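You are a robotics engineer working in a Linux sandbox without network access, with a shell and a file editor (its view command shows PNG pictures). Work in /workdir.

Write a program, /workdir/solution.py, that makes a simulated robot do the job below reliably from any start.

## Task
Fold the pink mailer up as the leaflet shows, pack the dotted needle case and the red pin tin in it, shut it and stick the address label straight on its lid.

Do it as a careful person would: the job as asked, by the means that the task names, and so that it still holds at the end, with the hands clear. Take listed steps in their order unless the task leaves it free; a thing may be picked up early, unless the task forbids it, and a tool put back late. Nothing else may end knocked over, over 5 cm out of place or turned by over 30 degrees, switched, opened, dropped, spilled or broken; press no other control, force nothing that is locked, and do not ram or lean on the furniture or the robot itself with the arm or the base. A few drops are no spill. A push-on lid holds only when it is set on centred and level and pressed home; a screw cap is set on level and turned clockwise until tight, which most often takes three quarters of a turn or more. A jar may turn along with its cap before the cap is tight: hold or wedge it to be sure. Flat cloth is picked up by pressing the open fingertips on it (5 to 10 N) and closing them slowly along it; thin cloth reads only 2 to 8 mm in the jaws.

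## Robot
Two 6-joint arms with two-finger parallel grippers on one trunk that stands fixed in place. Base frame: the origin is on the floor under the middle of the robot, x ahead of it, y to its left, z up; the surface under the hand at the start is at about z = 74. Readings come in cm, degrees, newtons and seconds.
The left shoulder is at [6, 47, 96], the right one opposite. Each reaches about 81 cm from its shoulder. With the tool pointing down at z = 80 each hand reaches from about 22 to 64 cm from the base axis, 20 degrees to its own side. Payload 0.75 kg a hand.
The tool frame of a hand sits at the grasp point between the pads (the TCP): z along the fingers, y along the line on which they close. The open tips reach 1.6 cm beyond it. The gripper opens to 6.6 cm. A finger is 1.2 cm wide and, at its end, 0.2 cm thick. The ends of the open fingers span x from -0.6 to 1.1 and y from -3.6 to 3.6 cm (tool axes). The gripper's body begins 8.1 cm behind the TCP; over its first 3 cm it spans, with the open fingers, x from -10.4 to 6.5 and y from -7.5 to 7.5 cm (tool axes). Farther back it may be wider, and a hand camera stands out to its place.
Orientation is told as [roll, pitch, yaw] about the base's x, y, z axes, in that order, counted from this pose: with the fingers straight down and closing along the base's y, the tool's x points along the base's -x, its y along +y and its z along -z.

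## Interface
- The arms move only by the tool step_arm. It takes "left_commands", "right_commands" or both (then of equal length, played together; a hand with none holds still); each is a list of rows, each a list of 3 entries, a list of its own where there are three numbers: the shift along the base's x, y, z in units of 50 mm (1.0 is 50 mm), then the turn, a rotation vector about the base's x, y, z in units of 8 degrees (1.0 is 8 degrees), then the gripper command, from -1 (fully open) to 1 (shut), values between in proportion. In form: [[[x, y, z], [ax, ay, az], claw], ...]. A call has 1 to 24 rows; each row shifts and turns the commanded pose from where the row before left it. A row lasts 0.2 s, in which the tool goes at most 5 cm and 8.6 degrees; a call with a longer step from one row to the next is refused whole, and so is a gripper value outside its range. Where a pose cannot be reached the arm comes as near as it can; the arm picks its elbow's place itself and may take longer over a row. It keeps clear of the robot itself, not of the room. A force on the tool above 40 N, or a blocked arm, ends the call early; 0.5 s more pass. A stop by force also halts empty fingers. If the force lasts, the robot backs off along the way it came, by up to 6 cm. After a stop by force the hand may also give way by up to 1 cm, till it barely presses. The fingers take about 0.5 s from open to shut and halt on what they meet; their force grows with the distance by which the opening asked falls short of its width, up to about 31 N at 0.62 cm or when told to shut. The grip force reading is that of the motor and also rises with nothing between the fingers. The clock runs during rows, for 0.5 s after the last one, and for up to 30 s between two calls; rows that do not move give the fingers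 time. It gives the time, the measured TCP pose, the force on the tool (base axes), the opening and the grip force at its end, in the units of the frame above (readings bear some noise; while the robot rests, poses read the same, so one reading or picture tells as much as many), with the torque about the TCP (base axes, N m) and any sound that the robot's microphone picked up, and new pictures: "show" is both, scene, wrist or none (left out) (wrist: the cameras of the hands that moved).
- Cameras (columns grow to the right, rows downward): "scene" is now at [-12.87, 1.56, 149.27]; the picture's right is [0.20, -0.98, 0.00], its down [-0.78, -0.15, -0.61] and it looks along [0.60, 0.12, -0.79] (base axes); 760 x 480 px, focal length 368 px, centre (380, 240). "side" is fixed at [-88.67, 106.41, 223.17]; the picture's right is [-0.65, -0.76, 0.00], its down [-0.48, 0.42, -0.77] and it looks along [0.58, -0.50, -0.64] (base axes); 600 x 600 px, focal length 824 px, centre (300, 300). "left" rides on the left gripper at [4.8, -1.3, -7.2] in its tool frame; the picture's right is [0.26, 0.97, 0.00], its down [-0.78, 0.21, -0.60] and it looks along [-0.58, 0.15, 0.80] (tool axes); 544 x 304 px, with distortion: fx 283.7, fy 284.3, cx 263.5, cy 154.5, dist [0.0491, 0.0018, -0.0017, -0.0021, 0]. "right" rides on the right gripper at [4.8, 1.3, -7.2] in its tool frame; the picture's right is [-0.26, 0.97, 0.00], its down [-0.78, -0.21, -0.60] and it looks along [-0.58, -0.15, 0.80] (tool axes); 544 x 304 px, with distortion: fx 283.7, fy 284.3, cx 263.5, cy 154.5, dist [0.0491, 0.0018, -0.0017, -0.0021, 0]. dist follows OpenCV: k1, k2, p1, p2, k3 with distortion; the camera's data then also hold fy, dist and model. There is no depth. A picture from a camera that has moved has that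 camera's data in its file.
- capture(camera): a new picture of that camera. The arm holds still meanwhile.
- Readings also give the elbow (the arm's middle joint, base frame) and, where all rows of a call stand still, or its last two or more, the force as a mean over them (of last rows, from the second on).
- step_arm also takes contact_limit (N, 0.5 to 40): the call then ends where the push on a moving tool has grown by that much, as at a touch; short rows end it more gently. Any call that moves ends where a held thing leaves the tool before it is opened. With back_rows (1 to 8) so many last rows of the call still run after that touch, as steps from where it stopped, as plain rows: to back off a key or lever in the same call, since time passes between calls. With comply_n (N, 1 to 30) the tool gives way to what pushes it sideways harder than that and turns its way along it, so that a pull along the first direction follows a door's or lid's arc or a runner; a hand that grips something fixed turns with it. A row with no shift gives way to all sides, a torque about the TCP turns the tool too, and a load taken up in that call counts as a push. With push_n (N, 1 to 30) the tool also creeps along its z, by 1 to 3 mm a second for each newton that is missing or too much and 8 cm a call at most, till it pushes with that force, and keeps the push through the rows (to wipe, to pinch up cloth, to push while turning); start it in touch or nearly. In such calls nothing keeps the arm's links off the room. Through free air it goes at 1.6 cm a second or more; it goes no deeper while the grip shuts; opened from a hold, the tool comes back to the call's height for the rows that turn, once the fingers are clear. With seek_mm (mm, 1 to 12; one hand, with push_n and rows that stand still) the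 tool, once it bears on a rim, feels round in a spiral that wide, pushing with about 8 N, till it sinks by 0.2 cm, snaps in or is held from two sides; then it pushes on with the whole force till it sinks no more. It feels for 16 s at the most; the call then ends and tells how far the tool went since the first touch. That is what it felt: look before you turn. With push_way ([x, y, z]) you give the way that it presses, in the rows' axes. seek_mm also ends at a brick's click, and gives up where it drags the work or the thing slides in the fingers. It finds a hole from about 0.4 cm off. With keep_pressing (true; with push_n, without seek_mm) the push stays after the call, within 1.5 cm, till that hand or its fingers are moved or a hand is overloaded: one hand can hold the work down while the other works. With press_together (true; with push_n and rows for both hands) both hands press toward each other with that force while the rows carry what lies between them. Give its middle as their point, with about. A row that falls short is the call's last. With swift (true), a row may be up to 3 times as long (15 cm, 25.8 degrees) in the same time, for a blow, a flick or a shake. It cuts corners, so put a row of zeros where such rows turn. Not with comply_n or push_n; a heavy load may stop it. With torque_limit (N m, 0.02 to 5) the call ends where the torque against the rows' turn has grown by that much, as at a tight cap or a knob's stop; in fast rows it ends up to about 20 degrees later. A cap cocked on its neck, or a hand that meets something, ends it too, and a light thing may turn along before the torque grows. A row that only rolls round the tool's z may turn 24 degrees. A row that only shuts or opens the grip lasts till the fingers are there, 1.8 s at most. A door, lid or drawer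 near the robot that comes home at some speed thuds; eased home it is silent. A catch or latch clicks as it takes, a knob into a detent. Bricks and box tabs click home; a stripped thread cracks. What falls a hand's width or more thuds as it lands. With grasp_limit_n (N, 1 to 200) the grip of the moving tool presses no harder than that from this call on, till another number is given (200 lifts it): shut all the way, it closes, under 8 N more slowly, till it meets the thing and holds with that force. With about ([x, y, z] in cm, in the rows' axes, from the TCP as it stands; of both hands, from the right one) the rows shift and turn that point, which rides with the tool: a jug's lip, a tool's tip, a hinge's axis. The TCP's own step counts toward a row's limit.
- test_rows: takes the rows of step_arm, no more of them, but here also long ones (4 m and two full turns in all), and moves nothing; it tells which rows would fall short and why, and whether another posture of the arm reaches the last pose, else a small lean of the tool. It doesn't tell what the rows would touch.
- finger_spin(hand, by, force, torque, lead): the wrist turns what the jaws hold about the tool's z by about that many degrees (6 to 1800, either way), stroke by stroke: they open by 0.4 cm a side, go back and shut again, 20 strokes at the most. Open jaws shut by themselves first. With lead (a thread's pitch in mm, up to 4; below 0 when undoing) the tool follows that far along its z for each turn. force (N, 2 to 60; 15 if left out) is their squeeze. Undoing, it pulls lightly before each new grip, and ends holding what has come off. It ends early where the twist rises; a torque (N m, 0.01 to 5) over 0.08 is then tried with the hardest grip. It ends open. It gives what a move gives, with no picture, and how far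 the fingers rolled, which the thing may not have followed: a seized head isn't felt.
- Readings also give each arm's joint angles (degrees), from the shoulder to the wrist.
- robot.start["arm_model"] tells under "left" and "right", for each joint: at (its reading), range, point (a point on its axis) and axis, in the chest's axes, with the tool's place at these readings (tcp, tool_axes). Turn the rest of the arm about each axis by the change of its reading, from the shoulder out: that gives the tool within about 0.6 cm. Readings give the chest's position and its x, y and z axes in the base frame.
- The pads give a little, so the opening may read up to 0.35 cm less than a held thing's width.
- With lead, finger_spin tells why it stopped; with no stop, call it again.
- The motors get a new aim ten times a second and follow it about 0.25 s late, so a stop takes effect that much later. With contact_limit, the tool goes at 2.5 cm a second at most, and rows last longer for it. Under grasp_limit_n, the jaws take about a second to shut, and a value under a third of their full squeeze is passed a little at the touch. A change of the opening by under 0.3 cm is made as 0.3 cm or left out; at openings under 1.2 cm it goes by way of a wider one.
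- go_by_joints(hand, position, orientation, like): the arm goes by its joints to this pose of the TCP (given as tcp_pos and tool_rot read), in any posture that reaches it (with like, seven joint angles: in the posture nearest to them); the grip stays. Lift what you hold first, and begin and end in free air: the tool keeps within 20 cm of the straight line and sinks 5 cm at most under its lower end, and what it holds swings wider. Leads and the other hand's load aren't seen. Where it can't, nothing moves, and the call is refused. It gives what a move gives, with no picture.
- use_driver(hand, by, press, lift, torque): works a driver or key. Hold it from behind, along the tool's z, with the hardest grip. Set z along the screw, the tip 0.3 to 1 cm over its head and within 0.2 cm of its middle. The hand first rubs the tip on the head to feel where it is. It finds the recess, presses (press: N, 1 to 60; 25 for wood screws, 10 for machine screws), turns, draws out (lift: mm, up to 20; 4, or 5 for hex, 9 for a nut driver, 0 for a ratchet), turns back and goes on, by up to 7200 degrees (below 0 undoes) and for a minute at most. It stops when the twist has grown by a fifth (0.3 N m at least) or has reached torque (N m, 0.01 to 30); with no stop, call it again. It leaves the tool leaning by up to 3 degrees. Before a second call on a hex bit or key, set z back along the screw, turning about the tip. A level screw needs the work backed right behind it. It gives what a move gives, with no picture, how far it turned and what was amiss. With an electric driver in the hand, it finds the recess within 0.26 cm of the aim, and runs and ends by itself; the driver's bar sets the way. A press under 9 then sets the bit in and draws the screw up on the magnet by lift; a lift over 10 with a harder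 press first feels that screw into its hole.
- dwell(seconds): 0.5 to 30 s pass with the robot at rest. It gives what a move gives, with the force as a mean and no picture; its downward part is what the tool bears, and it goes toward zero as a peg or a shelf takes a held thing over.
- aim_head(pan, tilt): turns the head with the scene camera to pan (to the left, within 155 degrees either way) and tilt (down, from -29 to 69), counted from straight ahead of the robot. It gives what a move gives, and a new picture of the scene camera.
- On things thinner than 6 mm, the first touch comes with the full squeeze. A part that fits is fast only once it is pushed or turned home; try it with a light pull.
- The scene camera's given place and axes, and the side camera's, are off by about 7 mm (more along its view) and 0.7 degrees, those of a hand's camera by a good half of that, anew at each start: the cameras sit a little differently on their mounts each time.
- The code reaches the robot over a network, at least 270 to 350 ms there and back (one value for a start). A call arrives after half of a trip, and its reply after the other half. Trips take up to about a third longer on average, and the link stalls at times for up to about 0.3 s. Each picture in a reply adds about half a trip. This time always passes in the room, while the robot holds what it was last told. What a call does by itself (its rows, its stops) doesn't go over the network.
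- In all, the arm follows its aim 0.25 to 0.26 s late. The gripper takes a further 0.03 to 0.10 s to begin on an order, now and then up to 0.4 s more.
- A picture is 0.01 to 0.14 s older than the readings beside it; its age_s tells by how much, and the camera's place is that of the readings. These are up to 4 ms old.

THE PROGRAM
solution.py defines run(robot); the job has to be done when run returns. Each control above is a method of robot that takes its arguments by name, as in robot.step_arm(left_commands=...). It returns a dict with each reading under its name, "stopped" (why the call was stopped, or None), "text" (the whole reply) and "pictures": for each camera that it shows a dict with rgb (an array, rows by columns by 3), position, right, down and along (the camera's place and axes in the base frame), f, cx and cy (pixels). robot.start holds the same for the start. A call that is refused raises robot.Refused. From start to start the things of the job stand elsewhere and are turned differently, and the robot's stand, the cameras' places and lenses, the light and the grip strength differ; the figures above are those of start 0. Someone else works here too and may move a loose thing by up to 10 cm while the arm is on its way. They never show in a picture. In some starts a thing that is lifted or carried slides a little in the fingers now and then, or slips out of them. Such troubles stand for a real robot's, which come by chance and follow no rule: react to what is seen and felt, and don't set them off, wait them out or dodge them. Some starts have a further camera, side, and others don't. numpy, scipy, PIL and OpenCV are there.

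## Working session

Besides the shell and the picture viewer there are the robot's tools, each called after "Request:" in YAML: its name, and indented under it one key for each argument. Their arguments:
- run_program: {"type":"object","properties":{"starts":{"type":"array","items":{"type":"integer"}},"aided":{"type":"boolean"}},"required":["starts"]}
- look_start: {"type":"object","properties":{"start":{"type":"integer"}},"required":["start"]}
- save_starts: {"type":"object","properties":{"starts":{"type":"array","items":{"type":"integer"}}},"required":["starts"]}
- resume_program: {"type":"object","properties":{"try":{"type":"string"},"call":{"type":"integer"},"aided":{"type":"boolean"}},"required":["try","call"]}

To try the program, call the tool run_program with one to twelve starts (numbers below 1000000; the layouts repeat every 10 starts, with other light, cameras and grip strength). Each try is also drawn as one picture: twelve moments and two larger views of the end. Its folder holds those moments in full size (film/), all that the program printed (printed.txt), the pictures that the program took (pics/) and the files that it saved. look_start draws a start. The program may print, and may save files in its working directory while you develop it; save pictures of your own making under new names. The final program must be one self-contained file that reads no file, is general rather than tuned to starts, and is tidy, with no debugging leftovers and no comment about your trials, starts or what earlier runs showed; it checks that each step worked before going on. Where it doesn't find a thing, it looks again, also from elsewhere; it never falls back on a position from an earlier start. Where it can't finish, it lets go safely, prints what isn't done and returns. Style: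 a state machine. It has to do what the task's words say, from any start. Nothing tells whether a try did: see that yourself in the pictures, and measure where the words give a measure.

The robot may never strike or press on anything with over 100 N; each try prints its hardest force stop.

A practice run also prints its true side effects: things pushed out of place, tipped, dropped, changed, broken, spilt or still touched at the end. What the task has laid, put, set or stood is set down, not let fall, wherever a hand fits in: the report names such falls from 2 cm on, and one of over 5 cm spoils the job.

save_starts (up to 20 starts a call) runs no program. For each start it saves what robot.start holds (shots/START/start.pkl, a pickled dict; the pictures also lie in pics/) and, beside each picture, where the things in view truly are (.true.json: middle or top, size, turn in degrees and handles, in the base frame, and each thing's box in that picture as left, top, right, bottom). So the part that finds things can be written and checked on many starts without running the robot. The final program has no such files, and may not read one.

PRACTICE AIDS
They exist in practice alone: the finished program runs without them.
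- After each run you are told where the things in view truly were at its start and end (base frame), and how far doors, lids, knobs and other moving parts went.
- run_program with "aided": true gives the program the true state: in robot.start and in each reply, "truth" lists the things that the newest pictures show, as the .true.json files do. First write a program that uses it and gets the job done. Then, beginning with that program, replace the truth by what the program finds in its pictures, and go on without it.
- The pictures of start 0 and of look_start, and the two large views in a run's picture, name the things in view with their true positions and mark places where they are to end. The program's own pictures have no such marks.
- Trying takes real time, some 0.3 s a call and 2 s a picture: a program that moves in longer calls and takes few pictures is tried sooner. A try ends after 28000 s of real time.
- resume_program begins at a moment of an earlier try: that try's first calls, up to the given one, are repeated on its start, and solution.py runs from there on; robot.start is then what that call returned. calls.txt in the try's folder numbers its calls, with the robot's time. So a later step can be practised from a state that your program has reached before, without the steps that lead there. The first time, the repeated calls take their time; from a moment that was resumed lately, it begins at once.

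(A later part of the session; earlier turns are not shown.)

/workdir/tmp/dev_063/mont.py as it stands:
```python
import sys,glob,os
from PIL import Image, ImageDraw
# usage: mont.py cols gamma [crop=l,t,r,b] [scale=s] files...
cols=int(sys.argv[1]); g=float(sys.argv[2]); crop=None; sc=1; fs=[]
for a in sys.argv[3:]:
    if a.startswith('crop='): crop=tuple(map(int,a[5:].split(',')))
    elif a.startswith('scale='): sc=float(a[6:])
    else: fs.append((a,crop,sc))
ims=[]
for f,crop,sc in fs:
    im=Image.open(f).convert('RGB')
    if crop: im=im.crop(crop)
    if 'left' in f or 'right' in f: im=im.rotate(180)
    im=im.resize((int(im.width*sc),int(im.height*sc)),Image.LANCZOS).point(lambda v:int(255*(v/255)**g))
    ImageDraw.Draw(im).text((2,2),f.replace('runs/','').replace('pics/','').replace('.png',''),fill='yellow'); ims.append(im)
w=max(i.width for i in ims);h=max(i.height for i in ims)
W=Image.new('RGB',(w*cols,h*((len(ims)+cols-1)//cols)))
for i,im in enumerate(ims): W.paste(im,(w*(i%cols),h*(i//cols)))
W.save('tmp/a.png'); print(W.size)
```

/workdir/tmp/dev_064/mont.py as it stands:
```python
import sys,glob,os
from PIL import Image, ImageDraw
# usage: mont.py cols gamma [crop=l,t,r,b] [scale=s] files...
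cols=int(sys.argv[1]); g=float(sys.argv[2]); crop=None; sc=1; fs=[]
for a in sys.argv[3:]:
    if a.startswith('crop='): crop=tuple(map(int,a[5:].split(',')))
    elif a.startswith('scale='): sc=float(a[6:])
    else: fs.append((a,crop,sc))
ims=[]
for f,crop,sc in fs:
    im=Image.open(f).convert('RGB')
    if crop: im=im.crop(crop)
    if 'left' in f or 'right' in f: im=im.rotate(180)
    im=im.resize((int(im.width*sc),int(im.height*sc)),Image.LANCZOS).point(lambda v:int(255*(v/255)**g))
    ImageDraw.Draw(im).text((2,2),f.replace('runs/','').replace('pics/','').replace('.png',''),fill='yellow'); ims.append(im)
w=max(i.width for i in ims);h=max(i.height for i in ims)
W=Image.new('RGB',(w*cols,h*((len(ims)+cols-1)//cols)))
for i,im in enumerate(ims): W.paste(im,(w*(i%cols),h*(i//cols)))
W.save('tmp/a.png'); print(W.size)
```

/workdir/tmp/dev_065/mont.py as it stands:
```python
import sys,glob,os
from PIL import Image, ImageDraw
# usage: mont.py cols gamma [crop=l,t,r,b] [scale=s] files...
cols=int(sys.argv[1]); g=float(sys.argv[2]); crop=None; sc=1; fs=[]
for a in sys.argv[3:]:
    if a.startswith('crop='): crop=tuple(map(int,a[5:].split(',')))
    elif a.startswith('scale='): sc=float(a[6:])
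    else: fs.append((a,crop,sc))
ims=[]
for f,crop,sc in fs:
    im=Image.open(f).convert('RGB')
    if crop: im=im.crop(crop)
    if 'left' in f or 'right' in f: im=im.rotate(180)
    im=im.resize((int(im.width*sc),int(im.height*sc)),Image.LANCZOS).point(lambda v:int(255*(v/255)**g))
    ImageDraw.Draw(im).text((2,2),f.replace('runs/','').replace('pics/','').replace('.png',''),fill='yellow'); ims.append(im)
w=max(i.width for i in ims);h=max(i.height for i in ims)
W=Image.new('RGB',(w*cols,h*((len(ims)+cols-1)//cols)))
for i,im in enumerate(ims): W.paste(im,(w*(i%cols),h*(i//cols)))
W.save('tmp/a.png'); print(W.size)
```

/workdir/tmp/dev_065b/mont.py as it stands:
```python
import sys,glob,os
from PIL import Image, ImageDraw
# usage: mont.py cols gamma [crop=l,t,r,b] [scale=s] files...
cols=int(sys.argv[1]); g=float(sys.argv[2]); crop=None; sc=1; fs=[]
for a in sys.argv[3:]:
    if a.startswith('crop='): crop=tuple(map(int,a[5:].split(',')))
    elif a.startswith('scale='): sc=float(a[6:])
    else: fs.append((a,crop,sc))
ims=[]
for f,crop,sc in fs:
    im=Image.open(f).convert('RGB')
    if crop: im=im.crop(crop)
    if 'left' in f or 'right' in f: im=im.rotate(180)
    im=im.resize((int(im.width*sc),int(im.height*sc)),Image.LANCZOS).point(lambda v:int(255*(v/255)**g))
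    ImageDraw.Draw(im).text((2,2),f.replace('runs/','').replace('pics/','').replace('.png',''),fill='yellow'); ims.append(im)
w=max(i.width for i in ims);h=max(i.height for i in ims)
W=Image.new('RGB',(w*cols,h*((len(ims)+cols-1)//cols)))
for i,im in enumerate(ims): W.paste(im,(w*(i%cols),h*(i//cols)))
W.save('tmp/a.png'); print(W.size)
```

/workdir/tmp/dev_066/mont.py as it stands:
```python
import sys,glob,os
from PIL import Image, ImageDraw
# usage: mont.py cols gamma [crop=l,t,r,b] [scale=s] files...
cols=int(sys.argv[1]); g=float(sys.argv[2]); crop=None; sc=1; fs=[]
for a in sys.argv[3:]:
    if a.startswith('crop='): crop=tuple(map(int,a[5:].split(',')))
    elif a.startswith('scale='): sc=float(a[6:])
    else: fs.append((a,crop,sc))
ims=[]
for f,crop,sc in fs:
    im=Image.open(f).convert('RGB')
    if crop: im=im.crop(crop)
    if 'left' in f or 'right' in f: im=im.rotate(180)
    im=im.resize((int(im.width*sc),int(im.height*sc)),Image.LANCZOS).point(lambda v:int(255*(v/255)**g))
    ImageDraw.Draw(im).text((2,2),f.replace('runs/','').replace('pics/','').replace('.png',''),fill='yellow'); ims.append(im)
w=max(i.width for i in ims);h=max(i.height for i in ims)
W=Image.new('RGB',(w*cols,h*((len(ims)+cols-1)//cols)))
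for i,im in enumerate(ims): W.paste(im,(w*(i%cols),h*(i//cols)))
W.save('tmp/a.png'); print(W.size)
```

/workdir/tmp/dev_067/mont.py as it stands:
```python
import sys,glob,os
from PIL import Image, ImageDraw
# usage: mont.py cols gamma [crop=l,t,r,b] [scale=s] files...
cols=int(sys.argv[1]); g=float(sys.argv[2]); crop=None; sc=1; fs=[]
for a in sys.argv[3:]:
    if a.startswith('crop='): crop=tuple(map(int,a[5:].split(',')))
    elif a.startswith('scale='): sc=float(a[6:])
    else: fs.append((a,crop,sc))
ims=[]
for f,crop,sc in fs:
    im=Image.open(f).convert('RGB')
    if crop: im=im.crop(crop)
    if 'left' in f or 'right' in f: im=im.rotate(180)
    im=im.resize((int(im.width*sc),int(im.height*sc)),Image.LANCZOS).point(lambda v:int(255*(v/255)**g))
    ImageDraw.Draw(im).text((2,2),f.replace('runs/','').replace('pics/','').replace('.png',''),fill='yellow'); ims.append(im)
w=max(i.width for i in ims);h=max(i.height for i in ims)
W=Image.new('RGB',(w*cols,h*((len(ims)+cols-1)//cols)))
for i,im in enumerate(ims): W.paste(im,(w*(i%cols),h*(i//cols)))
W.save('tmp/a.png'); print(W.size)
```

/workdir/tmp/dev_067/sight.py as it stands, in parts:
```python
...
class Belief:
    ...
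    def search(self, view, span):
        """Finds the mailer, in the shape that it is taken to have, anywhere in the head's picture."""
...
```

```bash
cd /workdir && cat dev/sight.py | head -150
```

```text
# ------------------------------------------------------------------- sight

# What the open fingers cover in the left hand's picture; the right is its mirror image.
FINGER_MASK = ([(-20, 50), (186, 52), (186, 112), (82, 310), (-20, 310)],
               [(334, 142), (352, 96), (550, 190), (550, 310), (366, 310)])

# Parts of the state that the pictures correct.
JOINT = {"left": np.arange(0, 6), "right": np.arange(12, 18)}
MOUNT = {"left": np.arange(6, 12), "right": np.arange(18, 24), "scene": np.arange(24, 30)}
SHAKE = {"left": np.arange(30, 36), "right": np.arange(36, 42), "scene": np.arange(42, 48)}
POSE, ANGLES = np.arange(48, 52), 52 + np.arange(len(CREASES))
CREASE = dict(zip(CREASES, ANGLES))
FITS = 0.72                             # share of the mailer's edges that a picture must confirm


def pinkness(rgb):
    """High on pink card; about zero on grey, white, wood and strong red."""
    r, g, b = cv2.GaussianBlur(np.float32(rgb), (0, 0), 0.9).transpose(2, 0, 1)
    return np.clip(r - g - 1.5 * np.clip(g - b - 0.06 * r, 0, None) - 4 * np.clip(0.52 * r - g, 0, None), 0, None)


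def lookup(image, pixels):
    flat = np.float32(pixels).reshape(-1, 2)
    return ndimage.map_coordinates(image, flat.T[::-1], order=1, mode="nearest").reshape(pixels.shape[:-1])


class View:
    """A picture, with the camera's pose as read and as corrected."""

    def __init__(self, name, picture, arm=None):
        self.name, self.arm, self.rgb = name, arm, np.asarray(picture["rgb"])
        self.focal = vec(picture["f"], picture.get("fy", picture["f"]))
        self.middle = vec(picture["cx"], picture["cy"])
        self.dist = np.array(picture.get("dist", np.zeros(5)), float)
        self.size = vec(*self.rgb.shape[1::-1])
        self.place = vec(*picture["position"])
        self.R = orthonormal([picture["right"], picture["down"], picture["along"]]).T
        self.q = None if arm is None else arm.q.copy()
        tip, R = (np.zeros(3), np.eye(3)) if arm is None else arm.forward(self.q)[:2]
        self.mount = (self.place - tip) @ R, R.T @ self.R
        self.clear = np.zeros(self.rgb.shape[:2], np.float32)
        self.clear[3:-3, 3:-3] = 1
        for outline in FINGER_MASK if arm else ():
            mirrored = [(x if arm.side > 0 else 530 - x, y) for x, y in outline]
            cv2.fillPoly(self.clear, [np.int32([(-50 if x < 0 else 600 if x > 530 else x, y) for x, y in mirrored])], 0)
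        pink = pinkness(self.rgb)
        strong = pink[pink > 24]
        self.pink = np.clip(pink / (np.median(strong) if strong.size > 500 else 50), 0, 1.3)
        self.cell = 4 if arm else 2
        self.card = cv2.resize((2 * np.clip(2 * self.pink - 0.4, 0, 1) - 1) * self.clear,
                               tuple(np.int32(self.size // self.cell)), interpolation=cv2.INTER_AREA)

    def correct(self, state):
        """Puts the camera where the state says that it truly was."""
        if self.arm is None:
            self.tip, self.tool = np.zeros(3), np.eye(3)
        else:
            self.tip, self.tool, self.jacobian = self.arm.forward(self.q + state[JOINT[self.name]])
        error = state[MOUNT[self.name]] + state[SHAKE[self.name]]
        self.place = self.tip + self.tool @ (self.mount[0] + error[:3])
        self.R = self.tool @ turn(error[3:]) @ self.mount[1]

    def within(self, origin, axes):
        """The same picture with places counted in another frame."""
        twin = copy.copy(self)
        twin.place, twin.R = (self.place - origin) @ axes, axes.T @ self.R
        return twin

    def project(self, points):
        seen = (points - self.place) @ self.R
        x, y = np.moveaxis(seen[..., :2] / np.maximum(seen[..., 2:], 1e-2), -1, 0)
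        k1, k2, p1, p2, _ = self.dist
        r2 = np.minimum(x * x + y * y, 4)
        k = 1 + r2 * (k1 + r2 * k2)
        return np.stack([x * k + 2 * p1 * x * y + p2 * (r2 + 2 * x * x),
                         y * k + 2 * p2 * x * y + p1 * (r2 + 2 * y * y)], -1) * self.focal + self.middle

    def rays(self, pixels):
        plain = (np.asarray(pixels, float) - self.middle) / self.focal
        plain = cv2.undistortPoints(plain.reshape(-1, 1, 2), np.eye(3), self.dist).reshape(plain.shape)
        rays = np.concatenate([plain, np.ones_like(plain[..., :1])], -1) @ self.R.T
        return rays / np.linalg.norm(rays, axis=-1, keepdims=True)

    def on_plane(self, pixels, height):
        rays = self.rays(pixels)
        return self.place + rays * (height - self.place[2]) / np.minimum(rays[..., 2:], -1e-3)

    def outline(self, box, panels=None):
        """The mailer's edges that should show: samples, places, pixels and normals in the picture."""
        points, out, face = box.edges()
        index = np.arange(len(points)) if panels is None else np.flatnonzero(np.isin(EDGE_PANEL, panels))
        points, out, face = points[index], out[index], face[index]
        sight = points - self.place
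        sight /= np.linalg.norm(sight, axis=1, keepdims=True)
        facing = (face * sight).sum(1)
        points = points - SKIN * np.sign(facing)[:, None] * face + 0.1 * ~EDGE_CUT[index, None] * out
        pixels = self.project(points)
        along = self.project(points + 0.05 * np.cross(face, out)) - pixels
        normals = along[:, ::-1] * (1, -1) / (np.linalg.norm(along, axis=1, keepdims=True) + 1e-9)
        normals *= np.sign(((self.project(points + 0.05 * out) - pixels) * normals).sum(1))[:, None]
        good = (lookup(self.clear, pixels) > 0.9) & (np.abs(facing) > 0.2) & ((points - self.place) @ self.R[:, 2] > 4)
        if not good.any():
            return index[good], points[good], pixels[good], normals[good]
        index, points, pixels, normals, out, sight = (a[good] for a in (index, points, pixels, normals, out, sight))
        _, panel = box.cast(self.place, self.rays(pixels + np.multiply.outer([-2.5, 3], normals)))
        band = EDGE_CUT[index] & ((out * sight).sum(1) < -0.3) & (self.arm is not None)
        good = (panel[0] == EDGE_PANEL[index]) & ((panel[1] < 0) | band)
        return index[good], points[good], pixels[good], normals[good]

    def steps(self, pixels, normals, shifts):
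        """By how much the pink falls off across each edge, at these shifts along its normal."""
        at = pixels[:, None] + normals[:, None] * np.asarray(shifts, float)[:, None]
        before, after = (lookup(self.pink, at + normals[:, None] * d) for d in (-1.25, 1.25))
        return (before - after) * (before > 0.3) * (lookup(self.clear, at) > 0.9)

    def agreement(self, box, panels=None):
        """Of the edges that should show: how many do, and how many there are."""
        _, _, pixels, normals = self.outline(box, panels)
        return int((self.steps(pixels, normals, (-2, -1, 0, 1, 2)).max(1) > 0.15).sum()), len(pixels)

    def silhouette(self, box, names=NAMES):
        image = np.zeros_like(self.card)
        for name in names:
            R, t = box.frames[name]
            points = RIMS[name] @ R.T + t
            points = points[(points - self.place) @ self.R[:, 2] > 1]
            if len(points) > 2:
                pixels = np.clip((self.project(points) + 0.5) / self.cell - 0.5, -2000, 2000)
                cv2.fillPoly(image, [np.int32(pixels * 8)], 1, shift=3)
        return image

    def match(self, box, reach):
        """The shift in pixels, up to reach, at which the mailer covers the pink best, and its score."""
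        shape, pad = self.silhouette(box), int(reach / self.cell)
        ring = cv2.dilate(shape, np.ones((9, 9))) - shape
        score = cv2.matchTemplate(np.pad(self.card, pad), shape - ring, cv2.TM_CCORR) / max((shape + ring).sum(), 1)
        row, column = np.unravel_index(score.argmax(), score.shape)
        return vec(column - pad, row - pad) * self.cell, float(score.max())


class Belief:
    """Kalman filter over the arms' and cameras' errors and the mailer's pose and creases."""

    def __init__(self):
        self.state = np.zeros(ANGLES[-1] + 1)
        self.state[POSE] = 36, 0, 75, -90
        sigma = np.full(len(self.state), 0.3)
        for hand in HANDS:
            sigma[JOINT[hand]], sigma[MOUNT[hand]] = (1, 1, 1, 2.5, 2.5, 2.5), (0.4, 0.3, 0.4, 0.4, 0.4, 0.4)
```

```bash
cd /workdir && cat > tmp/cast.py <<'E'
import glob,re,numpy as np,cv2
from PIL import Image
seen={}
for d in sorted(glob.glob('runs/*_start*'))+glob.glob('shots/*'):
    s=int(re.search(r'(\d+)$',d).group(1))
    if all(glob.glob(f'{d}/pics/000_{c}.png') for c in ('left','right','scene')) and s not in seen: seen[s]=d
rows=[]
for s,d in sorted(seen.items()):
    o=[]
    for c in ('left','right','scene'):
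        a=cv2.GaussianBlur(np.float32(Image.open(f'{d}/pics/000_{c}.png').convert('RGB')),(0,0),1.5)
        m=(a.max(2)<240)&(a.min(2)>20)
        o+= [np.median(a[m][:,0]/a[m][:,1]),np.median(a[m][:,2]/a[m][:,1]), np.median(a)]
    rows.append([s]+o)
R=np.array(rows); np.set_printoptions(precision=2,suppress=True,linewidth=150)
print(len(R))
print(np.percentile(R[:,1:],[0,5,25,50,75,95,100],axis=0))
for r in R:
    if (abs(r[[1,2,4,5,7,8]]-np.median(R[:,[1,2,4,5,7,8]],0))>0.1).any(): print(r)
E
python3 tmp/cast.py; ls shots | wc -l
```

```text
88
[[  0.96   0.82  62.25   1.     0.85  50.06   0.94   0.88  51.98]
 [  1.     0.87  76.6    1.01   0.9   65.53   0.98   0.89  58.29]
 [  1.03   0.9   91.7    1.04   0.94  80.85   1.01   0.92  68.2 ]
 [  1.05   0.93 102.31   1.06   0.97  95.94   1.04   0.95  83.15]
 [  1.07   0.95 121.58   1.08   0.99 123.79   1.06   0.97 112.83]
 [  1.11   0.99 146.52   1.13   1.01 148.8    1.09   1.02 138.1 ]
 [  1.35   1.02 163.51   1.25   1.04 164.5    1.19   1.04 150.02]]
[  5.     1.1    0.87  80.74   1.25   0.85  95.86   1.07   0.9  150.02]
[ 60.     1.19   0.86  77.61   1.08   0.96 101.97   1.07   0.89 109.96]
[ 80.     1.11   0.9  139.08   1.1    0.96 141.81   1.19   0.89  82.9 ]
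[ 83.     1.35   0.82  91.52   1.04   0.97  93.8    0.98   0.97 129.96]
34
```

```bash
cd /workdir && sed -n 95,260p dev/base.py; grep -n "def approach" -A22 dev/*.py | head -60
```

```text
dev/fold.py:125:    def approach(self, poses, grips, back=7):
dev/fold.py-126-        """Takes hands to {arm: (tip, R)}, the last stretch along their fingers."""
dev/fold.py-127-        paths = {arm: arm.swing_to(tip - back * R[:, 2], R) for arm, (tip, R) in poses.items()}
dev/fold.py-128-        longest = max(map(len, paths.values()))
dev/fold.py-129-        for arm, (tip, R) in poses.items():
dev/fold.py-130-            paths[arm][0].grip = grips[arm]
dev/fold.py-131-            paths[arm] += [Way()] * (longest - len(paths[arm])) + [Way(tip - 1.5 * R[:, 2], rows=3), Way(tip, rows=3)]
dev/fold.py-132-        self.move(paths, step=4.5, swing=8, grasp_limit_n=200)
dev/fold.py-133-
dev/fold.py-134-    @staticmethod
dev/fold.py-135-    def sunk(arm):
dev/fold.py-136-        """Whether the fingertips have slid off what they were to bear on."""
dev/fold.py-137-        return arm.tip[2] < arm.aimed[0][2] - 1.2
dev/fold.py-138-
dev/fold.py-139-    def press(self, arm, force=21):
dev/fold.py-140-        """Presses down with the fingertips where they stand, until the arm reads this force."""
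dev/fold.py-141-        for _ in range(5):
dev/fold.py-142-            missing = force - arm.force[2]
dev/fold.py-143-            if self.sunk(arm) or missing < 3 and arm.push[2]:
dev/fold.py-144-                break
dev/fold.py-145-            self.go(arm, Way(push=arm.push - np.clip(0.75 * missing, 2, 13) * Z, rows=2), free=False, leading=0)
dev/fold.py-146-        self.report("   press", arm.push, arm.force)
dev/fold.py-147-
```

```bash
cd /workdir && grep -n "out of reach" -B62 -A25 dev/arm.py; grep -n "def swing_to" -A24 dev/arm.py; sed -n 1,124p dev/fold.py
```

```text
122-
123-class Body:
124-    """Plays waypoints on both arms, leading each joint by its friction lag."""
125-
126-    def __init__(self, robot):
127-        self.robot = robot
128-        self.left, self.right = self.arms = [Arm(name, robot.start) for name in HANDS]
129-        self.reply, self.clicks = robot.start, 0
130-
131-    def other(self, arm):
132-        return self.right if arm is self.left else self.left
133-
134-    def note(self, reply):
135-        self.reply = reply
136-        self.clicks += bool(re.search(r"heard:.*click", reply["text"]))
137-        for arm in self.arms:
138-            arm.read(reply)
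139-        return reply
140-
141-    @staticmethod
142-    def spread(paths, step, swing):
143-        """Cuts lists of waypoints into rows that run together."""
144-        rows = {arm: [] for arm in paths}
145-        last = {arm: (*arm.aimed, arm.grip, arm.push) for arm in paths}
146-        longest = max(len(ways) for ways in paths.values())
147-        for ways in zip(*(ways + [Way()] * (longest - len(ways)) for ways in paths.values())):
148-            legs, count = {}, 1
149-            for arm, way in zip(paths, ways):
150-                tip, R, grip, push = last[arm]
151-                last[arm] = (tip if way.tip is None else way.tip, R if way.R is None else way.R,
152-                             grip if way.grip is None else way.grip,
153-                             push * (way.tip is None) if way.push is None else way.push)
154-                push = push * (way.tip is None or way.push is not None)
155-                legs[arm] = tip, last[arm][0] - tip, R, rotvec(last[arm][1] @ R.T), push
156-                count = max(count, way.rows, np.linalg.norm(legs[arm][1]) / step, np.linalg.norm(legs[arm][3]) / swing)
157-            count = int(np.ceil(count - 0.01))
158-            for arm, (tip, shift, R, twist, push) in legs.items():
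159-                rows[arm] += [(tip + shift * k, turn(twist * k) @ R, last[arm][2], push + (last[arm][3] - push) * k)
160-                              for k in np.arange(1, count + 1) / count]
161-        return rows
162-
163-    def move(self, paths, step=3.0, swing=6.0, free=True, leading=20, holding=False, show=None, **options):
164-        """Runs {arm: [Way, ...]}.
165-
166-        Unless a hand is `holding` something, the move goes on when card slides off the fingers.
167-        """
168-        plans = {}
169-        for arm, rows in self.spread(paths, step, swing).items():
170-            goal, lead, plans[arm] = arm.goal, arm.lead, []
171-            braced = goal + arm.bracing(goal, arm.push)
172-            for tip, R, grip, push in rows:
173-                goal, before = arm.solve(tip, R, goal)[0], braced
174-                braced = goal + arm.bracing(goal, push)
175-                lead = np.clip(lead + leading * (braced - before), -PLAY, PLAY)
176-                plans[arm].append((np.clip(braced + lead, *arm.limits.T), grip, goal, lead, push))
177-        idle = {arm: (arm.told, arm.grip, arm.goal, arm.lead, arm.push) for arm in self.arms if arm not in plans}
178-        slips = shortfalls = 0
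179-        while any(plans.values()):
180-            plans = self.limit_steps(plans)
181-            pictures = {"show": show} if show and all(len(plan) <= 24 for plan in plans.values()) else {}
182-            done = self.send({arm: plan[:24] for arm, plan in plans.items()}, {**options, **pictures})
183-            plans, stop = {arm: plan[done:] for arm, plan in plans.items()}, self.reply["stopped"]
184:            shortfalls += "out of reach" in self.reply["text"]
185-            if shortfalls > 8 or stop and ("held thing" not in stop or holding or slips > 5):
186:                raise Stopped(stop or "out of reach")
187-            if stop:
188-                # The stop has taken the preload off both hands, so the idle one gets it back first.
189-                slips += 1
190-                plans = {arm: [(arm.told, arm.grip, arm.goal, arm.lead, arm.push)] * 2 + plan
191-                         for arm, plan in plans.items() if arm not in idle}
192-                rows = max(map(len, plans.values()))
193-                plans.update({arm: [entry] * rows for arm, entry in idle.items() if "push_n" not in options})
194-        for arm in paths if free else ():
195-            if not arm.push.any():
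196-                arm.told = arm.told + (1 - arm.trust) * (arm.q - arm.goal)
197-                arm.trust = 0.6
198-
199-    @staticmethod
200-    def limit_steps(plans):
201-        """Splits rows that the leads have made longer than a row may be."""
202-        split = {arm: [] for arm in plans}
203-        for entries in zip(*plans.values()):
204-            before = {arm: split[arm][-1][0] if split[arm] else arm.told for arm in plans}
205-            parts = 1
206-            for arm, entry in zip(plans, entries):
207-                (p0, R0), (p1, R1) = arm.tcp(before[arm]), arm.tcp(entry[0])
208-                parts = max(parts, np.linalg.norm(p1 - p0) / 4.7, np.linalg.norm(rotvec(R1 @ R0.T)) / 8.2)
209-            parts = int(np.ceil(parts))
210-            for arm, (told, *rest) in zip(plans, entries):
211-                split[arm] += [(before[arm] + (told - before[arm]) * k / parts, *rest) for k in range(1, parts + 1)]
212-        return split
213-
214-    def send(self, plans, options):
215-        """Plays up to 24 rows; gives how many of them were finished."""
216-        commands = {}
217-        for arm, plan in plans.items():
218-            poses = [arm.tcp(q) for q in [arm.told] + [entry[0] for entry in plan]]
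219-            commands[arm.name + "_commands"] = [
220-                [((p1 - p0) / 5).tolist(), (rotvec(R1 @ R0.T) / 8).tolist(), float(entry[1])]
221-                for (p0, R0), (p1, R1), entry in zip(poses, poses[1:], plan)]
222-        reply = self.note(self.robot.step_arm(**commands, **options))
223-        if reply["stopped"]:
224-            row = int(re.search(r"in row (\d+)|$", reply["stopped"]).group(1) or 1)
225-        else:
226:            row = int(re.search(r"out of reach.*?row (\d+)|\Z", reply["text"]).group(1) or 24)
227-        for arm, plan in plans.items():
228-            arm.told, arm.grip, arm.goal, arm.lead, arm.push = plan[min(row, len(plan)) - 1]
229-            arm.trust *= "push_n" not in options
230-        for arm in self.arms:
231:            if reply["stopped"] or arm.name + " hand out of reach" in reply["text"]:
232-                arm.goal, arm.told, arm.lead, arm.push, arm.trust = arm.q.copy(), arm.q.copy(), np.zeros(6), np.zeros(3), 0.0
233-        return row - bool(reply["stopped"])
234-
235-    def grip(self, arm, grip, limit=None):
236-        """Works the jaws alone and waits for them."""
237-        options = {} if limit is None else {"grasp_limit_n": limit}
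238-        arm.grip = grip
239-        self.note(self.robot.step_arm(**{arm.name + "_commands": [[[0, 0, 0], [0, 0, 0], grip]]}, **options))
240-
241-    def go(self, arm, *ways, **options):
242-        self.move({arm: list(ways)}, **options)
243-
244-    def insist(self, arm, *ways):
245-        """Runs a way out of contact, taking it up again from its second point if the robot breaks it off."""
246-        try:
247-            self.go(arm, *ways)
248-        except Stopped:
249-            self.go(arm, *ways[1:])
95:    def swing_to(self, tip, R):
96-        """Waypoints on a straight line to a pose, the wrist turning the way that its joints allow."""
97-        start, q = self.aimed[0], self.posture(tip, R)[0]
98-        parts = int(np.ceil(np.abs(q - self.goal).max() / 30 + 1e-6))
99-        return [Way(start + (tip - start) * k / parts, self.pose(self.goal + (q - self.goal) * k / parts)[1])
100-                for k in range(1, parts + 1)]
101-
102-    def tcp(self, q):
103-        tip, R, _ = self.forward(q)
104-        return tip - R @ TIP, R
105-
106-    def bracing(self, q, push):
107-        """Joint offsets with which the tool exerts this force."""
108-        return np.degrees(self.forward(q)[2][:3].T @ push) / 100 / STIFFNESS
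109-
110-    def stiffness(self):
111-        """The force, per cm, with which the joints resist a shift of the fingertips."""
112-        J = self.forward(self.q)[2][:3]
113-        return np.linalg.inv(np.degrees(J / STIFFNESS) @ J.T / 100)
114-
115-
116-class Way:
117-    """A waypoint; what is left out stays. `push`, a force to exert there, ends when the hand moves on."""
118-
119-    def __init__(self, tip=None, R=None, grip=None, push=None, rows=1):

# ----------------------------------------------------------------- folding

SQUARE = -90                            # the mailer's yaw when its lid points away from the robot

# Stances for pushing an ear round, as rows of (its angle, out, ahead, roll). The earlier ones touch a front ear
# lower down, which keeps its wall from tipping; the later ones need less room in front of the mailer.
EAR_STANCES = {
    "back ear": [((0, 40, -24, -100), (75, 44, 0, -118), (150, 44, 14, -162))],
    "front ear": [((-53, 20, -14, -80), (-12, 35, -9, -60), (15, 39, -4, -62), (75, 42, -6, -76), (150, 42, -9, -105)),
                  ((-53, 20, -14, -80), (-20, 28, -13, -66), (5, 35, -10, -56), (75, 42, -8, -80), (150, 42, -9, -105)),
                  ((-53, 20, -14, -80), (0, 28, -14, -75), (75, 41, -9, -83), (150, 42, -9, -105))]}


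def rest_angle(bend, held=False):
    """Where a crease comes to rest after it has been bent this far, and perhaps held there a while."""
    return (0.625 if held else 0.55) * max(bend - 8, 0)


def across(R, way):
    """The line on which the jaws close, pointing the same way as `way`."""
    return R[:, 1] * np.sign(R[:, 1] @ way)


def outward(box, name):
    """The way in which a flap points while the mailer lies flat."""
    return box.way(*PANELS[name][2], 0)


def free_edge(box, name, aside):
    """A point on the outer face of a flap's free edge, and the way in which the flap points."""
    _, _, out, outline = PANELS[name]
    u, v = np.multiply(out, np.dot(outline, out).max()) + aside * np.abs(out[::-1])
    return box.at(u, v, -SKIN, name), box.frames[name][0] @ vec(*out, 0)


def stance(box, s, out, ahead, roll):
    """Tool axes for a hand that leans out to side s and towards the front; at roll 0 its camera is on the lid's side."""
    return leaning(box.way(s * np.tan(np.radians(out)), -np.tan(np.radians(ahead)), 1),
                   box.way(-s * sin(roll), cos(roll), 0))


def spring(box, name, rest, stiffness, radius):
    """The force with which a flap must be pushed at this distance from its crease."""
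    angle = box.angle[name]
    return stiffness * max(angle - max(rest, rest_angle(angle)), 0) / radius * box.frames[name][0][:, 2]


def against(box, name, u, v, R):
    """Where the shut fingers go to touch a panel's outer face, their tip before the point (u, v)."""
    axes = box.frames[name][0]
    fingers = np.array([(x, y * (0.2 + 0.25 * back), -back) for back in np.arange(0, 6, 0.25) for y in (-1, 1)
                        for x in np.linspace(-0.6 - 0.42 * back, 0.6 + 0.15 * back, 7)]) @ R.T @ axes
    reach = max(z for x, y, z in fingers if inside_outline(PANELS[name][3], (u + x, v + y)))
    return box.at(u, v, -SKIN - reach, name)


def under_edge(box, name, aside, R, width, out, bite=1.4):
    """Where the hand is when the pad of its outer finger bears a raised flap."""
    edge, way = free_edge(box, name, aside)
    pad = -R[:, 2]
    if way @ out < pad @ out:
        pad = way
    bite = min(bite, (edge[2] - box.place[2] - 0.25) / max(pad[2], 0.01)) if way @ out > 0 else bite
    return edge - bite * pad - across(R, out) * width / 2


class Folder(Base):
    def __init__(self, robot):
        super().__init__(robot)
        self.nudge = {-1: 0.06, 1: 0.06}    # side: how much further in a fingertip is set on its rim

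    def hand(self, s):
        """The arm on the side of the mailer where u has this sign."""
        return self.right if s > 0 else self.left

    def room(self, arm, tip, R, width=GAPE):
        """How freely a hand stands at a pose: 1 is enough."""
        return min(ease(arm, tip, R) / 5, 2 * clearance(hull(tip, R, width), self.blocks), 1.5)

    def look_pose(self, s):
        return self.box.at(17 * s, -1.5, 10.5), stance(self.box, s, 5, 4, -90)

    def look(self, *outcomes, shift=1.0, twist=4):
        """Draws both hands back and measures the mailer; each outcome is a guess, {crease: (angle, doubt)}."""
        for attempt in range(3):
            if attempt:
                self.belief.expect(outcomes[0] if outcomes else {})
                self.survey(70 if self.box.angle["front"] > 60 else 180)
            self.travel({self.hand(s): self.look_pose(s) for s in (-1, 1)}, OPEN, show="wrist", grasp_limit_n=200)
            self.views, best, share = [self.view(arm.name) for arm in self.arms], None, 0.0
            for outcome in outcomes or [{}]:
                trial = self.belief.copy()
                trial.expect(outcome)
                trial.loosen(shift, twist)
                found = trial.observe(self.views, (0, -9, 9), 70)
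                self.report("  guess", round(found, 2))
                if found > share:
                    best, share = trial, found
                if share > 0.93:
                    break
            if share > FITS:
                self.adopt(best)
                self.report("look", round(share, 2))
                return
        raise Lost

    def shown(self, name):
        """Whether the last look has confirmed the edges of a panel."""
        for view in self.views:
            view.correct(self.belief.state)
        agree, count = self.belief.agreement(self.views, self.box, [NAMES.index(name)])
        self.report("  shown", name, agree, count)
        return agree >= max(0.45 * count, 5)

    def glance(self, arm):
        """Checks in a hand's picture that the mailer is still about where it was taken to be."""
        before = self.box
        self.belief.loosen(0.7, 2)
        share = self.belief.observe([self.view(arm.name)])
        self.adopt(self.belief)
        self.report("  glance", round(share, 2), self.box.place - before.place, round(self.box.yaw - before.yaw, 1))
        return share > FITS and np.linalg.norm(self.box.place - before.place) < 2.5 and abs(self.box.yaw - before.yaw) < 6
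```

```bash
cd /workdir && cat runs/067_start83/pics/420_left.json | head -c 900; echo; cat dev/da.sh; cat dev/mk.sh; ls dev; grep -n "def leave" -A14 dev/fold.py
```

```text
{"position": [38.45, -5.65, 99.82], "right": [-0.9859, -0.1607, 0.0467], "down": [-0.1442, 0.9575, 0.2495], "along": [-0.0848, 0.2393, -0.9673], "f": 283.7, "cx": 263.5, "cy": 154.5, "fy": 284.3, "dist": [0.0491, 0.0018, -0.0017, -0.0021, 0], "model": "radial", "age_s": 0.05}
#!/bin/bash
# da.sh starts... : parallel dry runs, only layout-dependent warnings
cd /workdir; for s in "$@"; do (OMP_NUM_THREADS=1 OPENBLAS_NUM_THREADS=1 python3 dev/dry.py $s > tmp/dry_$s.txt 2>&1) & done; wait
python3 - "$@" <<'P'
import sys,re
for s in sys.argv[1:]:
    st='';out={}
    print('==',s)
    for l in open(f'/workdir/tmp/dry_{s}.txt'):
        l=l.rstrip()
        if l.startswith('##'): st=' '.join(l.split()[1:-4]).replace('the ','').replace('fold ',''); continue
        if re.match(r'place|END|STOP|.*rror|  File',l): print('  ',l[:150]); continue
        m=re.match(r'\s+\[(\w+):(\d+)\] (.*)',l)
        if m:
            for w in m.group(3).split('; '):
                k=re.match(r'(hands|[lr] (?:case|tin|feeder|plate|reach|limit|q5|table)) (-?[\d.]+) ?(.*)',w)
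                if k and float(k[2])<0.45 and float(k[2])<out.get((st,m[1],k[1]),(9,))[0]: out[st,m[1],k[1]]=(float(k[2]),m[2],re.sub(r'\s+',' ',k[3])[:45])
    for k,v in out.items(): print('    ',*k,*v)
P
#!/bin/bash
cd /workdir; python3 dev/build.py geo.py arm.py room.py model.py sight.py base.py fold.py lid.py things.py pack.py job.py dbg.py "$@"
arm.py
at.py
base.py
build.py
bundle.py
cam.py
d.sh
da.sh
dbg.py
dry.py
e1.py
e10.py
e11.py
e12.py
e13.py
e14.py
e15.py
e16.py
e17.py
e18.py
e19.py
e2.py
e20.py
e21.py
e22.py
e23.py
e24.py
e25.py
e26.py
e27.py
e28.py
e29.py
e3.py
e4.py
e5.py
e6.py
e7.py
e8.py
e9.py
ed.py
fake.py
final.py
fitoff.py
fold.py
geo.py
head.py
hull.py
job.py
jump.py
kin.py
lg.py
lib0.py
lid.py
lid2d.py
lk.py
lstat.py
mk.sh
model.py
mont.py
o.sh
off.py
pack.py
plan.py
room.py
show.sh
sight.py
st.sh
starts.json
things.py
tr.py
v.sh
148:    def leave(self, *arms, back=8):
149-        """Draws hands back along their fingers."""
150-        self.move({arm: [Way(push=np.zeros(3), rows=2), Way(arm.aimed[0] - back * arm.aimed[1][:, 2])] for arm in arms})
151-
152-    def let_go(self, arm, width=3.0, back=7):
153-        self.insist(arm, Way(push=np.zeros(3)), Way(grip=jaws(width), rows=4))
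154-        self.leave(arm, back=back)
155-
156-    def free_spot(self, flap):
157-        """The place along a flap's free edge at which to take it: one where no loose thing is in a finger's way."""
158-        def space(aside):
159-            finger = self.box.at(flap[1] * (FLAP_U + 1.2), aside)
160-            return min([np.linalg.norm(finger - thing.place) - thing.radius for thing in self.things] + [2.5]) - 0.1 * abs(aside)
161-
162-        if flap[0] == "inner":
```

```bash
cd /workdir && sed -n 156,262p dev/fold.py; sed -n 1,80p dev/dry.py
```

```text
    def free_spot(self, flap):
        """The place along a flap's free edge at which to take it: one where no loose thing is in a finger's way."""
        def space(aside):
            finger = self.box.at(flap[1] * (FLAP_U + 1.2), aside)
            return min([np.linalg.norm(finger - thing.place) - thing.radius for thing in self.things] + [2.5]) - 0.1 * abs(aside)

        if flap[0] == "inner":
            return max((0, -1.7, 1.7, -3.3, 3.3), key=space)
        return 3.2 if flap == "front" else 7.1

    def lift_plan(self, arm, name, aside):
        """The best upright stance and inward tilt for lifting a flat flap, after their score."""
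        edge, out = free_edge(self.box, name, aside)[0], outward(self.box, name)
        along, options = np.cross(Z, out), []
        for slant in (0, 0.18, -0.18, 0.36, -0.36):
            for camera in (along, -along):
                R = leaning(Z + slant * along, camera)
                first = self.room(arm, edge - 2.4 * out, turn(7 * along) @ R)
                for tilt in (42, 37, 32, 27):
                    tilted = turn(-tilt * along) @ R
                    free = min(first, self.room(arm, edge - 6.5 * out + 3 * across(tilted, out), tilted), 1)
                    options.append((4 * free + tilt / 42 - (3 if name == "front" else 1.2) * abs(slant)
                                    - 0.001 * np.linalg.norm(rotvec(R @ arm.aimed[1].T)), R, tilt))
                    if free >= min(first, 1):
                        break
        return max(options, key=lambda option: option[0])

    def lift_edge(self, arm, name, aside):
        """Clamps a flat flap between one fingertip at its edge and one pressed on the card, and tips it up."""
        _, upright, tilt = self.lift_plan(arm, name, aside)
        edge, out = free_edge(self.box, name, aside)[0], outward(self.box, name)
        along = np.cross(Z, out)
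        self.report("  lift", name, tilt, round(upright[:, 2] @ along, 2))

        def posed(finger, side, lean, width, **more):
            R = turn(lean * along) @ upright
            return Way(finger - side * across(R, out) * width / 2, R, **more)

        start = posed(edge + 0.6 * out + 5 * Z, 1, 5.5, GAPE)
        self.travel({arm: (start.tip, start.R)}, OPEN, show="wrist")
        if not self.glance(arm):
            return False
        edge = free_edge(self.box, name, aside)[0]
        start = posed(edge + 0.6 * out + 0.6 * Z, 1, 5.5, GAPE)
        self.go(arm, Way(start.tip + 1.5 * Z, rows=2), Way(start.tip, rows=3), grasp_limit_n=200)
        self.go(arm, Way(rows=5), Way(start.tip - 1.3 * out, rows=10), Way(rows=1), free=False,
                push_n=3, push_way=[0, 0, -1])
        tip, R = arm.pose()
        finger = edge - 0.7 * out + (tip + across(R, out) * GAPE / 2 - edge)[2] * Z
        self.belief.state[POSE[:2]] -= 0.9 * out[:2]
        arm.goal = arm.solve(posed(finger, 1, 5.5, GAPE).tip, start.R, arm.goal)[0]
        arm.told = arm.goal + arm.lead
        steps = list(zip((3.4, 2.4, 1.3) if name == "front" else (3.9, 2.9, 1.9, 0.9), (GAPE, 6.28, 5.96, 5.64)))
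        self.go(arm, posed(finger, 1, *steps[0], push=-10 * Z - 3 * out, rows=4), free=False, leading=0)
        self.press(arm, 24)
        push = arm.push
        self.go(arm, *[posed(finger + 0.115 * max(2.4 - lean, 0) * Z - (GAPE - width) / 4 * out, 1, lean, width,
                             grip=jaws(width), push=push, rows=4) for lean, width in steps[1:]], free=False, leading=0)
        self.grip(arm, SHUT, 6)
        clamped, (tip, R) = arm.width, arm.aimed
        anchor = tip - across(R, out) * clamped / 2
        for leans in (np.linspace(steps[-1][0], -16, 7), np.linspace(-16, -tilt, 7)):
            self.go(arm, *[posed(anchor, -1, lean, clamped - 0.6 * sin(lean) ** 2, push=push, rows=2)
                           for lean in leans[1:]], free=False)
            self.report("   tilt", round(leans[-1]), round(clamped, 2), arm.width, arm.force)
            held = arm.width > clamped - 1.0
            if not held:
                break
        tip, R = arm.aimed
        self.insist(arm, Way(push=0.6 * push), Way(tip + 0.2 * across(R, out), grip=jaws(arm.width + 0.45), rows=2),
                    Way(anchor + across(R, out) * GAPE / 2 + 0.3 * Z, grip=OPEN, rows=2),
                    Way(tip + out + 3.5 * Z, turn(0.4 * tilt * along) @ R))
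        self.belief.expect({name: (rest_angle((1.35 if "ear" in name[0] else 1.0) * tilt) if held else 4, 6)})
        return held

    def route(self, goal, goal_yaw):
        """Poses, (place, yaw), through which the mailer slides to a goal, clear of things."""
        box, twist = self.box, wrap(goal_yaw - self.box.yaw)
        card, stops = box.local(box.edges()[0][::3]), [(box.place, box.yaw)]
        blocks = self.blocks + [(vec(goal[0] + 28, -70, 70), vec(120, 70, 100))]
        shifts = np.array([(x, y, 0) for x in np.arange(-6, 6.1, 0.5) for y in np.arange(-10, 10.1, 0.5)])
        for k in np.linspace(0, 1, max(int(abs(twist) / 12), 3) + 1):
            yaw, places = box.yaw + k * twist, box.place + k * (goal - box.place) + shifts
            cost = (crowding(places[:, None] + card @ turn(Z * yaw).T, blocks, self.things)
                    + 0.004 * (shifts ** 2).sum(1) + 0.004 * ((places - stops[-1][0]) ** 2).sum(1))
            stops.append((places[cost.argmin()], yaw))
        return stops[1:-1] + [(goal, box.yaw + twist)]

    def carried(self, tip, R, stop):
        """Where a hand that holds the mailer is once the mailer has come to (place, yaw)."""
        Q = turn(Z * (stop[1] - self.box.yaw))
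        return stop[0] + Q @ (tip - self.box.place), Q @ R

    def followed(self, arm, start, poses, width, margin):
        """How many of these poses a hand can take in a row after a first one, keeping this far from the furniture."""
        q = arm.posture(*start)[0]
        for k, pose in enumerate(poses):
            q, miss = arm.solve(*pose, q)
            if miss > 0.1 or np.abs(q[:, None] - arm.limits).min() < 2 or clearance(hull(*pose, width), self.blocks) < margin:
                return k
        return len(poses)

    def reached(self, arm, tip, R, stops):
        """The first stops of a route, as far as a hand that holds the mailer at this pose can follow it."""
        return stops[:self.followed(arm, (tip, R), [self.carried(tip, R, stop) for stop in stops], 1, 1)]

    def take_plan(self, arm, name, aside, stops):
# dry run: python3 dev/dry.py start  (uses solution.py; perfect robot, belief = expectation)
import sys,pickle,json,glob,numpy as np
from scipy.spatial import cKDTree
from scipy import ndimage
G={}; exec(open('/workdir/solution.py').read(),G); globals().update({k:v for k,v in G.items() if not k.startswith('__')})
np.set_printoptions(precision=1,suppress=True,linewidth=200)
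def truth(s):
    T={}
    for k in (s%10,s%10+10):
        for f in glob.glob(f'/workdir/shots/{k}/pics/*.true.json'):
            for t in json.load(open(f))['things']: T[t['name']]=t
    return T
def dense(width,side):
    P=[];K=[]
    def box(k,xs,ys,ds):
        for x in xs:
            for y in ys:
                for d in ds: P.append((x,y,-d)); K.append(k)
    L=lambda a,b:np.linspace(a,b,int(abs(b-a)/.7)+2)
    for d in np.arange(0,9.6,.5):
        for s in (-1,1): box('tip' if d<3.1 else 'finger',L(-min(.6+.42*d,3.5),min(.6+.15*d,1.7)),s*(width/2+L(0,min(.2+.25*d+.3*max(d-4,0),2.6))),[d])
    box('rail',L(-3,2.3),L(-7.5,7.5),[9.7,10.8,12])
    box('cube',L(3.7,6.2),L(-1.1,1.1)-1.3*side,[8.3,9.3,10.3])
    for x,d in ((-10.6,12.3),(-9.6,11.9),(-8.7,11.5),(-7.7,12.4),(-6.7,13.4),(-10.2,13.4),(-9.7,14.5),(-7.8,15),(-6,15.5),(-4.7,14)): box('d405',[x],L(-2.3,2.3),[d])
    for a in range(0,360,30): box('wrist',[3.3*cos(a)],[3.3*sin(a)],L(13,24))
    return np.array(P),np.array(K)
DT=[ndimage.distance_transform_edt(np.pad(CHART!=k,300,constant_values=True))/20 for k in range(len(NAMES))]
def to_panels(box,P):
    out=[]
    for k,n in enumerate(NAMES):
        R,t=box.frames[n]; l=(P-t)@R
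        r=np.clip(((l[:,1]+12)*20+300.5).astype(int),0,1359); c=np.clip(((l[:,0]+21)*20+300.5).astype(int),0,1439)
        out.append(np.hypot(DT[k][r,c],l[:,2])-SKIN)
    return np.array(out)
def to_box(P,lo,hi): return np.linalg.norm(np.maximum(np.maximum(lo-P,P-hi),0),axis=1)
class Dry:
    class Refused(Exception): pass
    def __init__(s,n):
        s.start=pickle.load(open(f'/workdir/shots/{n}/start.pkl','rb')); s.T=truth(n); s.t=0; s.calls=0
        s.arms={h:Arm(h,s.start) for h in HANDS}; s.cmd={h:a.tcp(a.q) for h,a in s.arms.items()}; s.w={h:6.6 for h in HANDS}
    def reply(s,dt):
        s.t+=dt+.9; s.calls+=1; s.w={h:max(w,.2) for h,w in s.w.items()}; r=dict(t=s.t,stopped=None,text='',pictures={})
        for h,a in s.arms.items():
            p,R=a.tcp(a.q); M=R@DOWN.T; q=np.zeros(7); q[JOINTS]=a.q
            r.update({h+'_tcp_pos':p,h+'_tool_rot':np.degrees([np.arctan2(M[2,1],M[2,2]),-np.arcsin(M[2,0]),np.arctan2(M[1,0],M[0,0])]),h+'_joint angles':q,h+'_force':[0,0,0],h+'_gripper_width':s.w[h],h+'_gripper_force':0})
        return r
    def step_arm(s,**k):
        for h,a in s.arms.items():
            rows=k.get(h+'_commands',[]); assert len(rows)<=24
            for sh,tw,g in rows:
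                assert np.linalg.norm(sh)<=1 and np.linalg.norm(tw)*8<=8.6 and abs(g)<=1,(sh,tw,g)
                p,R=s.cmd[h]; s.cmd[h]=p,R=p+5*np.array(sh),turn(8*np.array(tw))@R; a.q=a.inverse(p+R@TIP,R,a.q)[0]; s.w[h]=(1-g)/2*6.6 if k.get('grasp_limit_n')!=6 else 5.3
        return s.reply(.2*max(len(k.get(h+'_commands',[])) for h in HANDS))
    def dwell(s,seconds): return s.reply(seconds)
    def __getattr__(s,n): return lambda **k:s.reply(.5)
LAST=[None]; _bent=Mailer.bent; _way=Way.__init__; _move=Body.move
def bent(self,a): LAST[0]=_bent(self,a); return LAST[0]
def way(self,*a,**k): _way(self,*a,**k); self.shape,LAST[0]=LAST[0],None
Mailer.bent=bent; Way.__init__=way
LIM=float(sys.argv[2]) if len(sys.argv)>2 else .6
def move(self,paths,step=3.0,swing=6.0,**k):
    worst={}; f=sys._getframe(1)
    while f.f_code.co_name in('go','travel','touch','approach','leave','hold','press'): f=f.f_back
    def low(key,v,info=''):
        if v<worst.get(key,(1e9,))[0]: worst[key]=(v,info)
    lab=self.robot.T['address label']['centre']; save={a:(a.goal,a.grip,a.push) for a in self.arms}; box=self.box
    for i in range(max(len(w) for w in paths.values())):
        leg={a:w[i:i+1] for a,w in paths.items()}; shapes=[w[0].shape for w in leg.values() if w and w[0].shape is not None]
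        if shapes: box=shapes[0]
        rows=self.spread(leg,1.5,6); n=len(next(iter(rows.values())))
        for j in range(n):
            for a in rows:
                tip,R,a.grip,a.push=rows[a][j]; q0=a.goal; a.goal,miss=a.solve(tip,R,a.goal); h=a.name[0]
                low(h+' reach',LIM+.05-miss,f'@{i}'); low(h+' q5',abs(a.goal[4])/20,f'{a.goal} @{i}'); low(h+' limit',np.abs(a.goal[:,None]-a.limits).min()/5,f'{a.goal} @{i}')
            if shapes and j<n-1: continue
            P={}
            for a in self.arms:
                p,K=dense((1-a.grip)/2*6.6,a.side); tip,R=a.aimed; P[a]=p=tip+p@R.T; h=a.name[0]; m=K!='tip'
                if a not in rows and not shapes: continue
                d=to_panels(box,p[m]); k0,k1=np.unravel_index(d.argmin(),d.shape); low(f'{h} {K[m][k1]}-{NAMES[k0]}',d.min(),f'@{i}')
```

```bash
cd /workdir && python3 dev/mont.py 2 0.8 crop=300,110,560,290 scale=2.6 runs/067_start82/pics/000_scene.png runs/067_start82/film/11_*.png
```

```text
(1352, 468)
```

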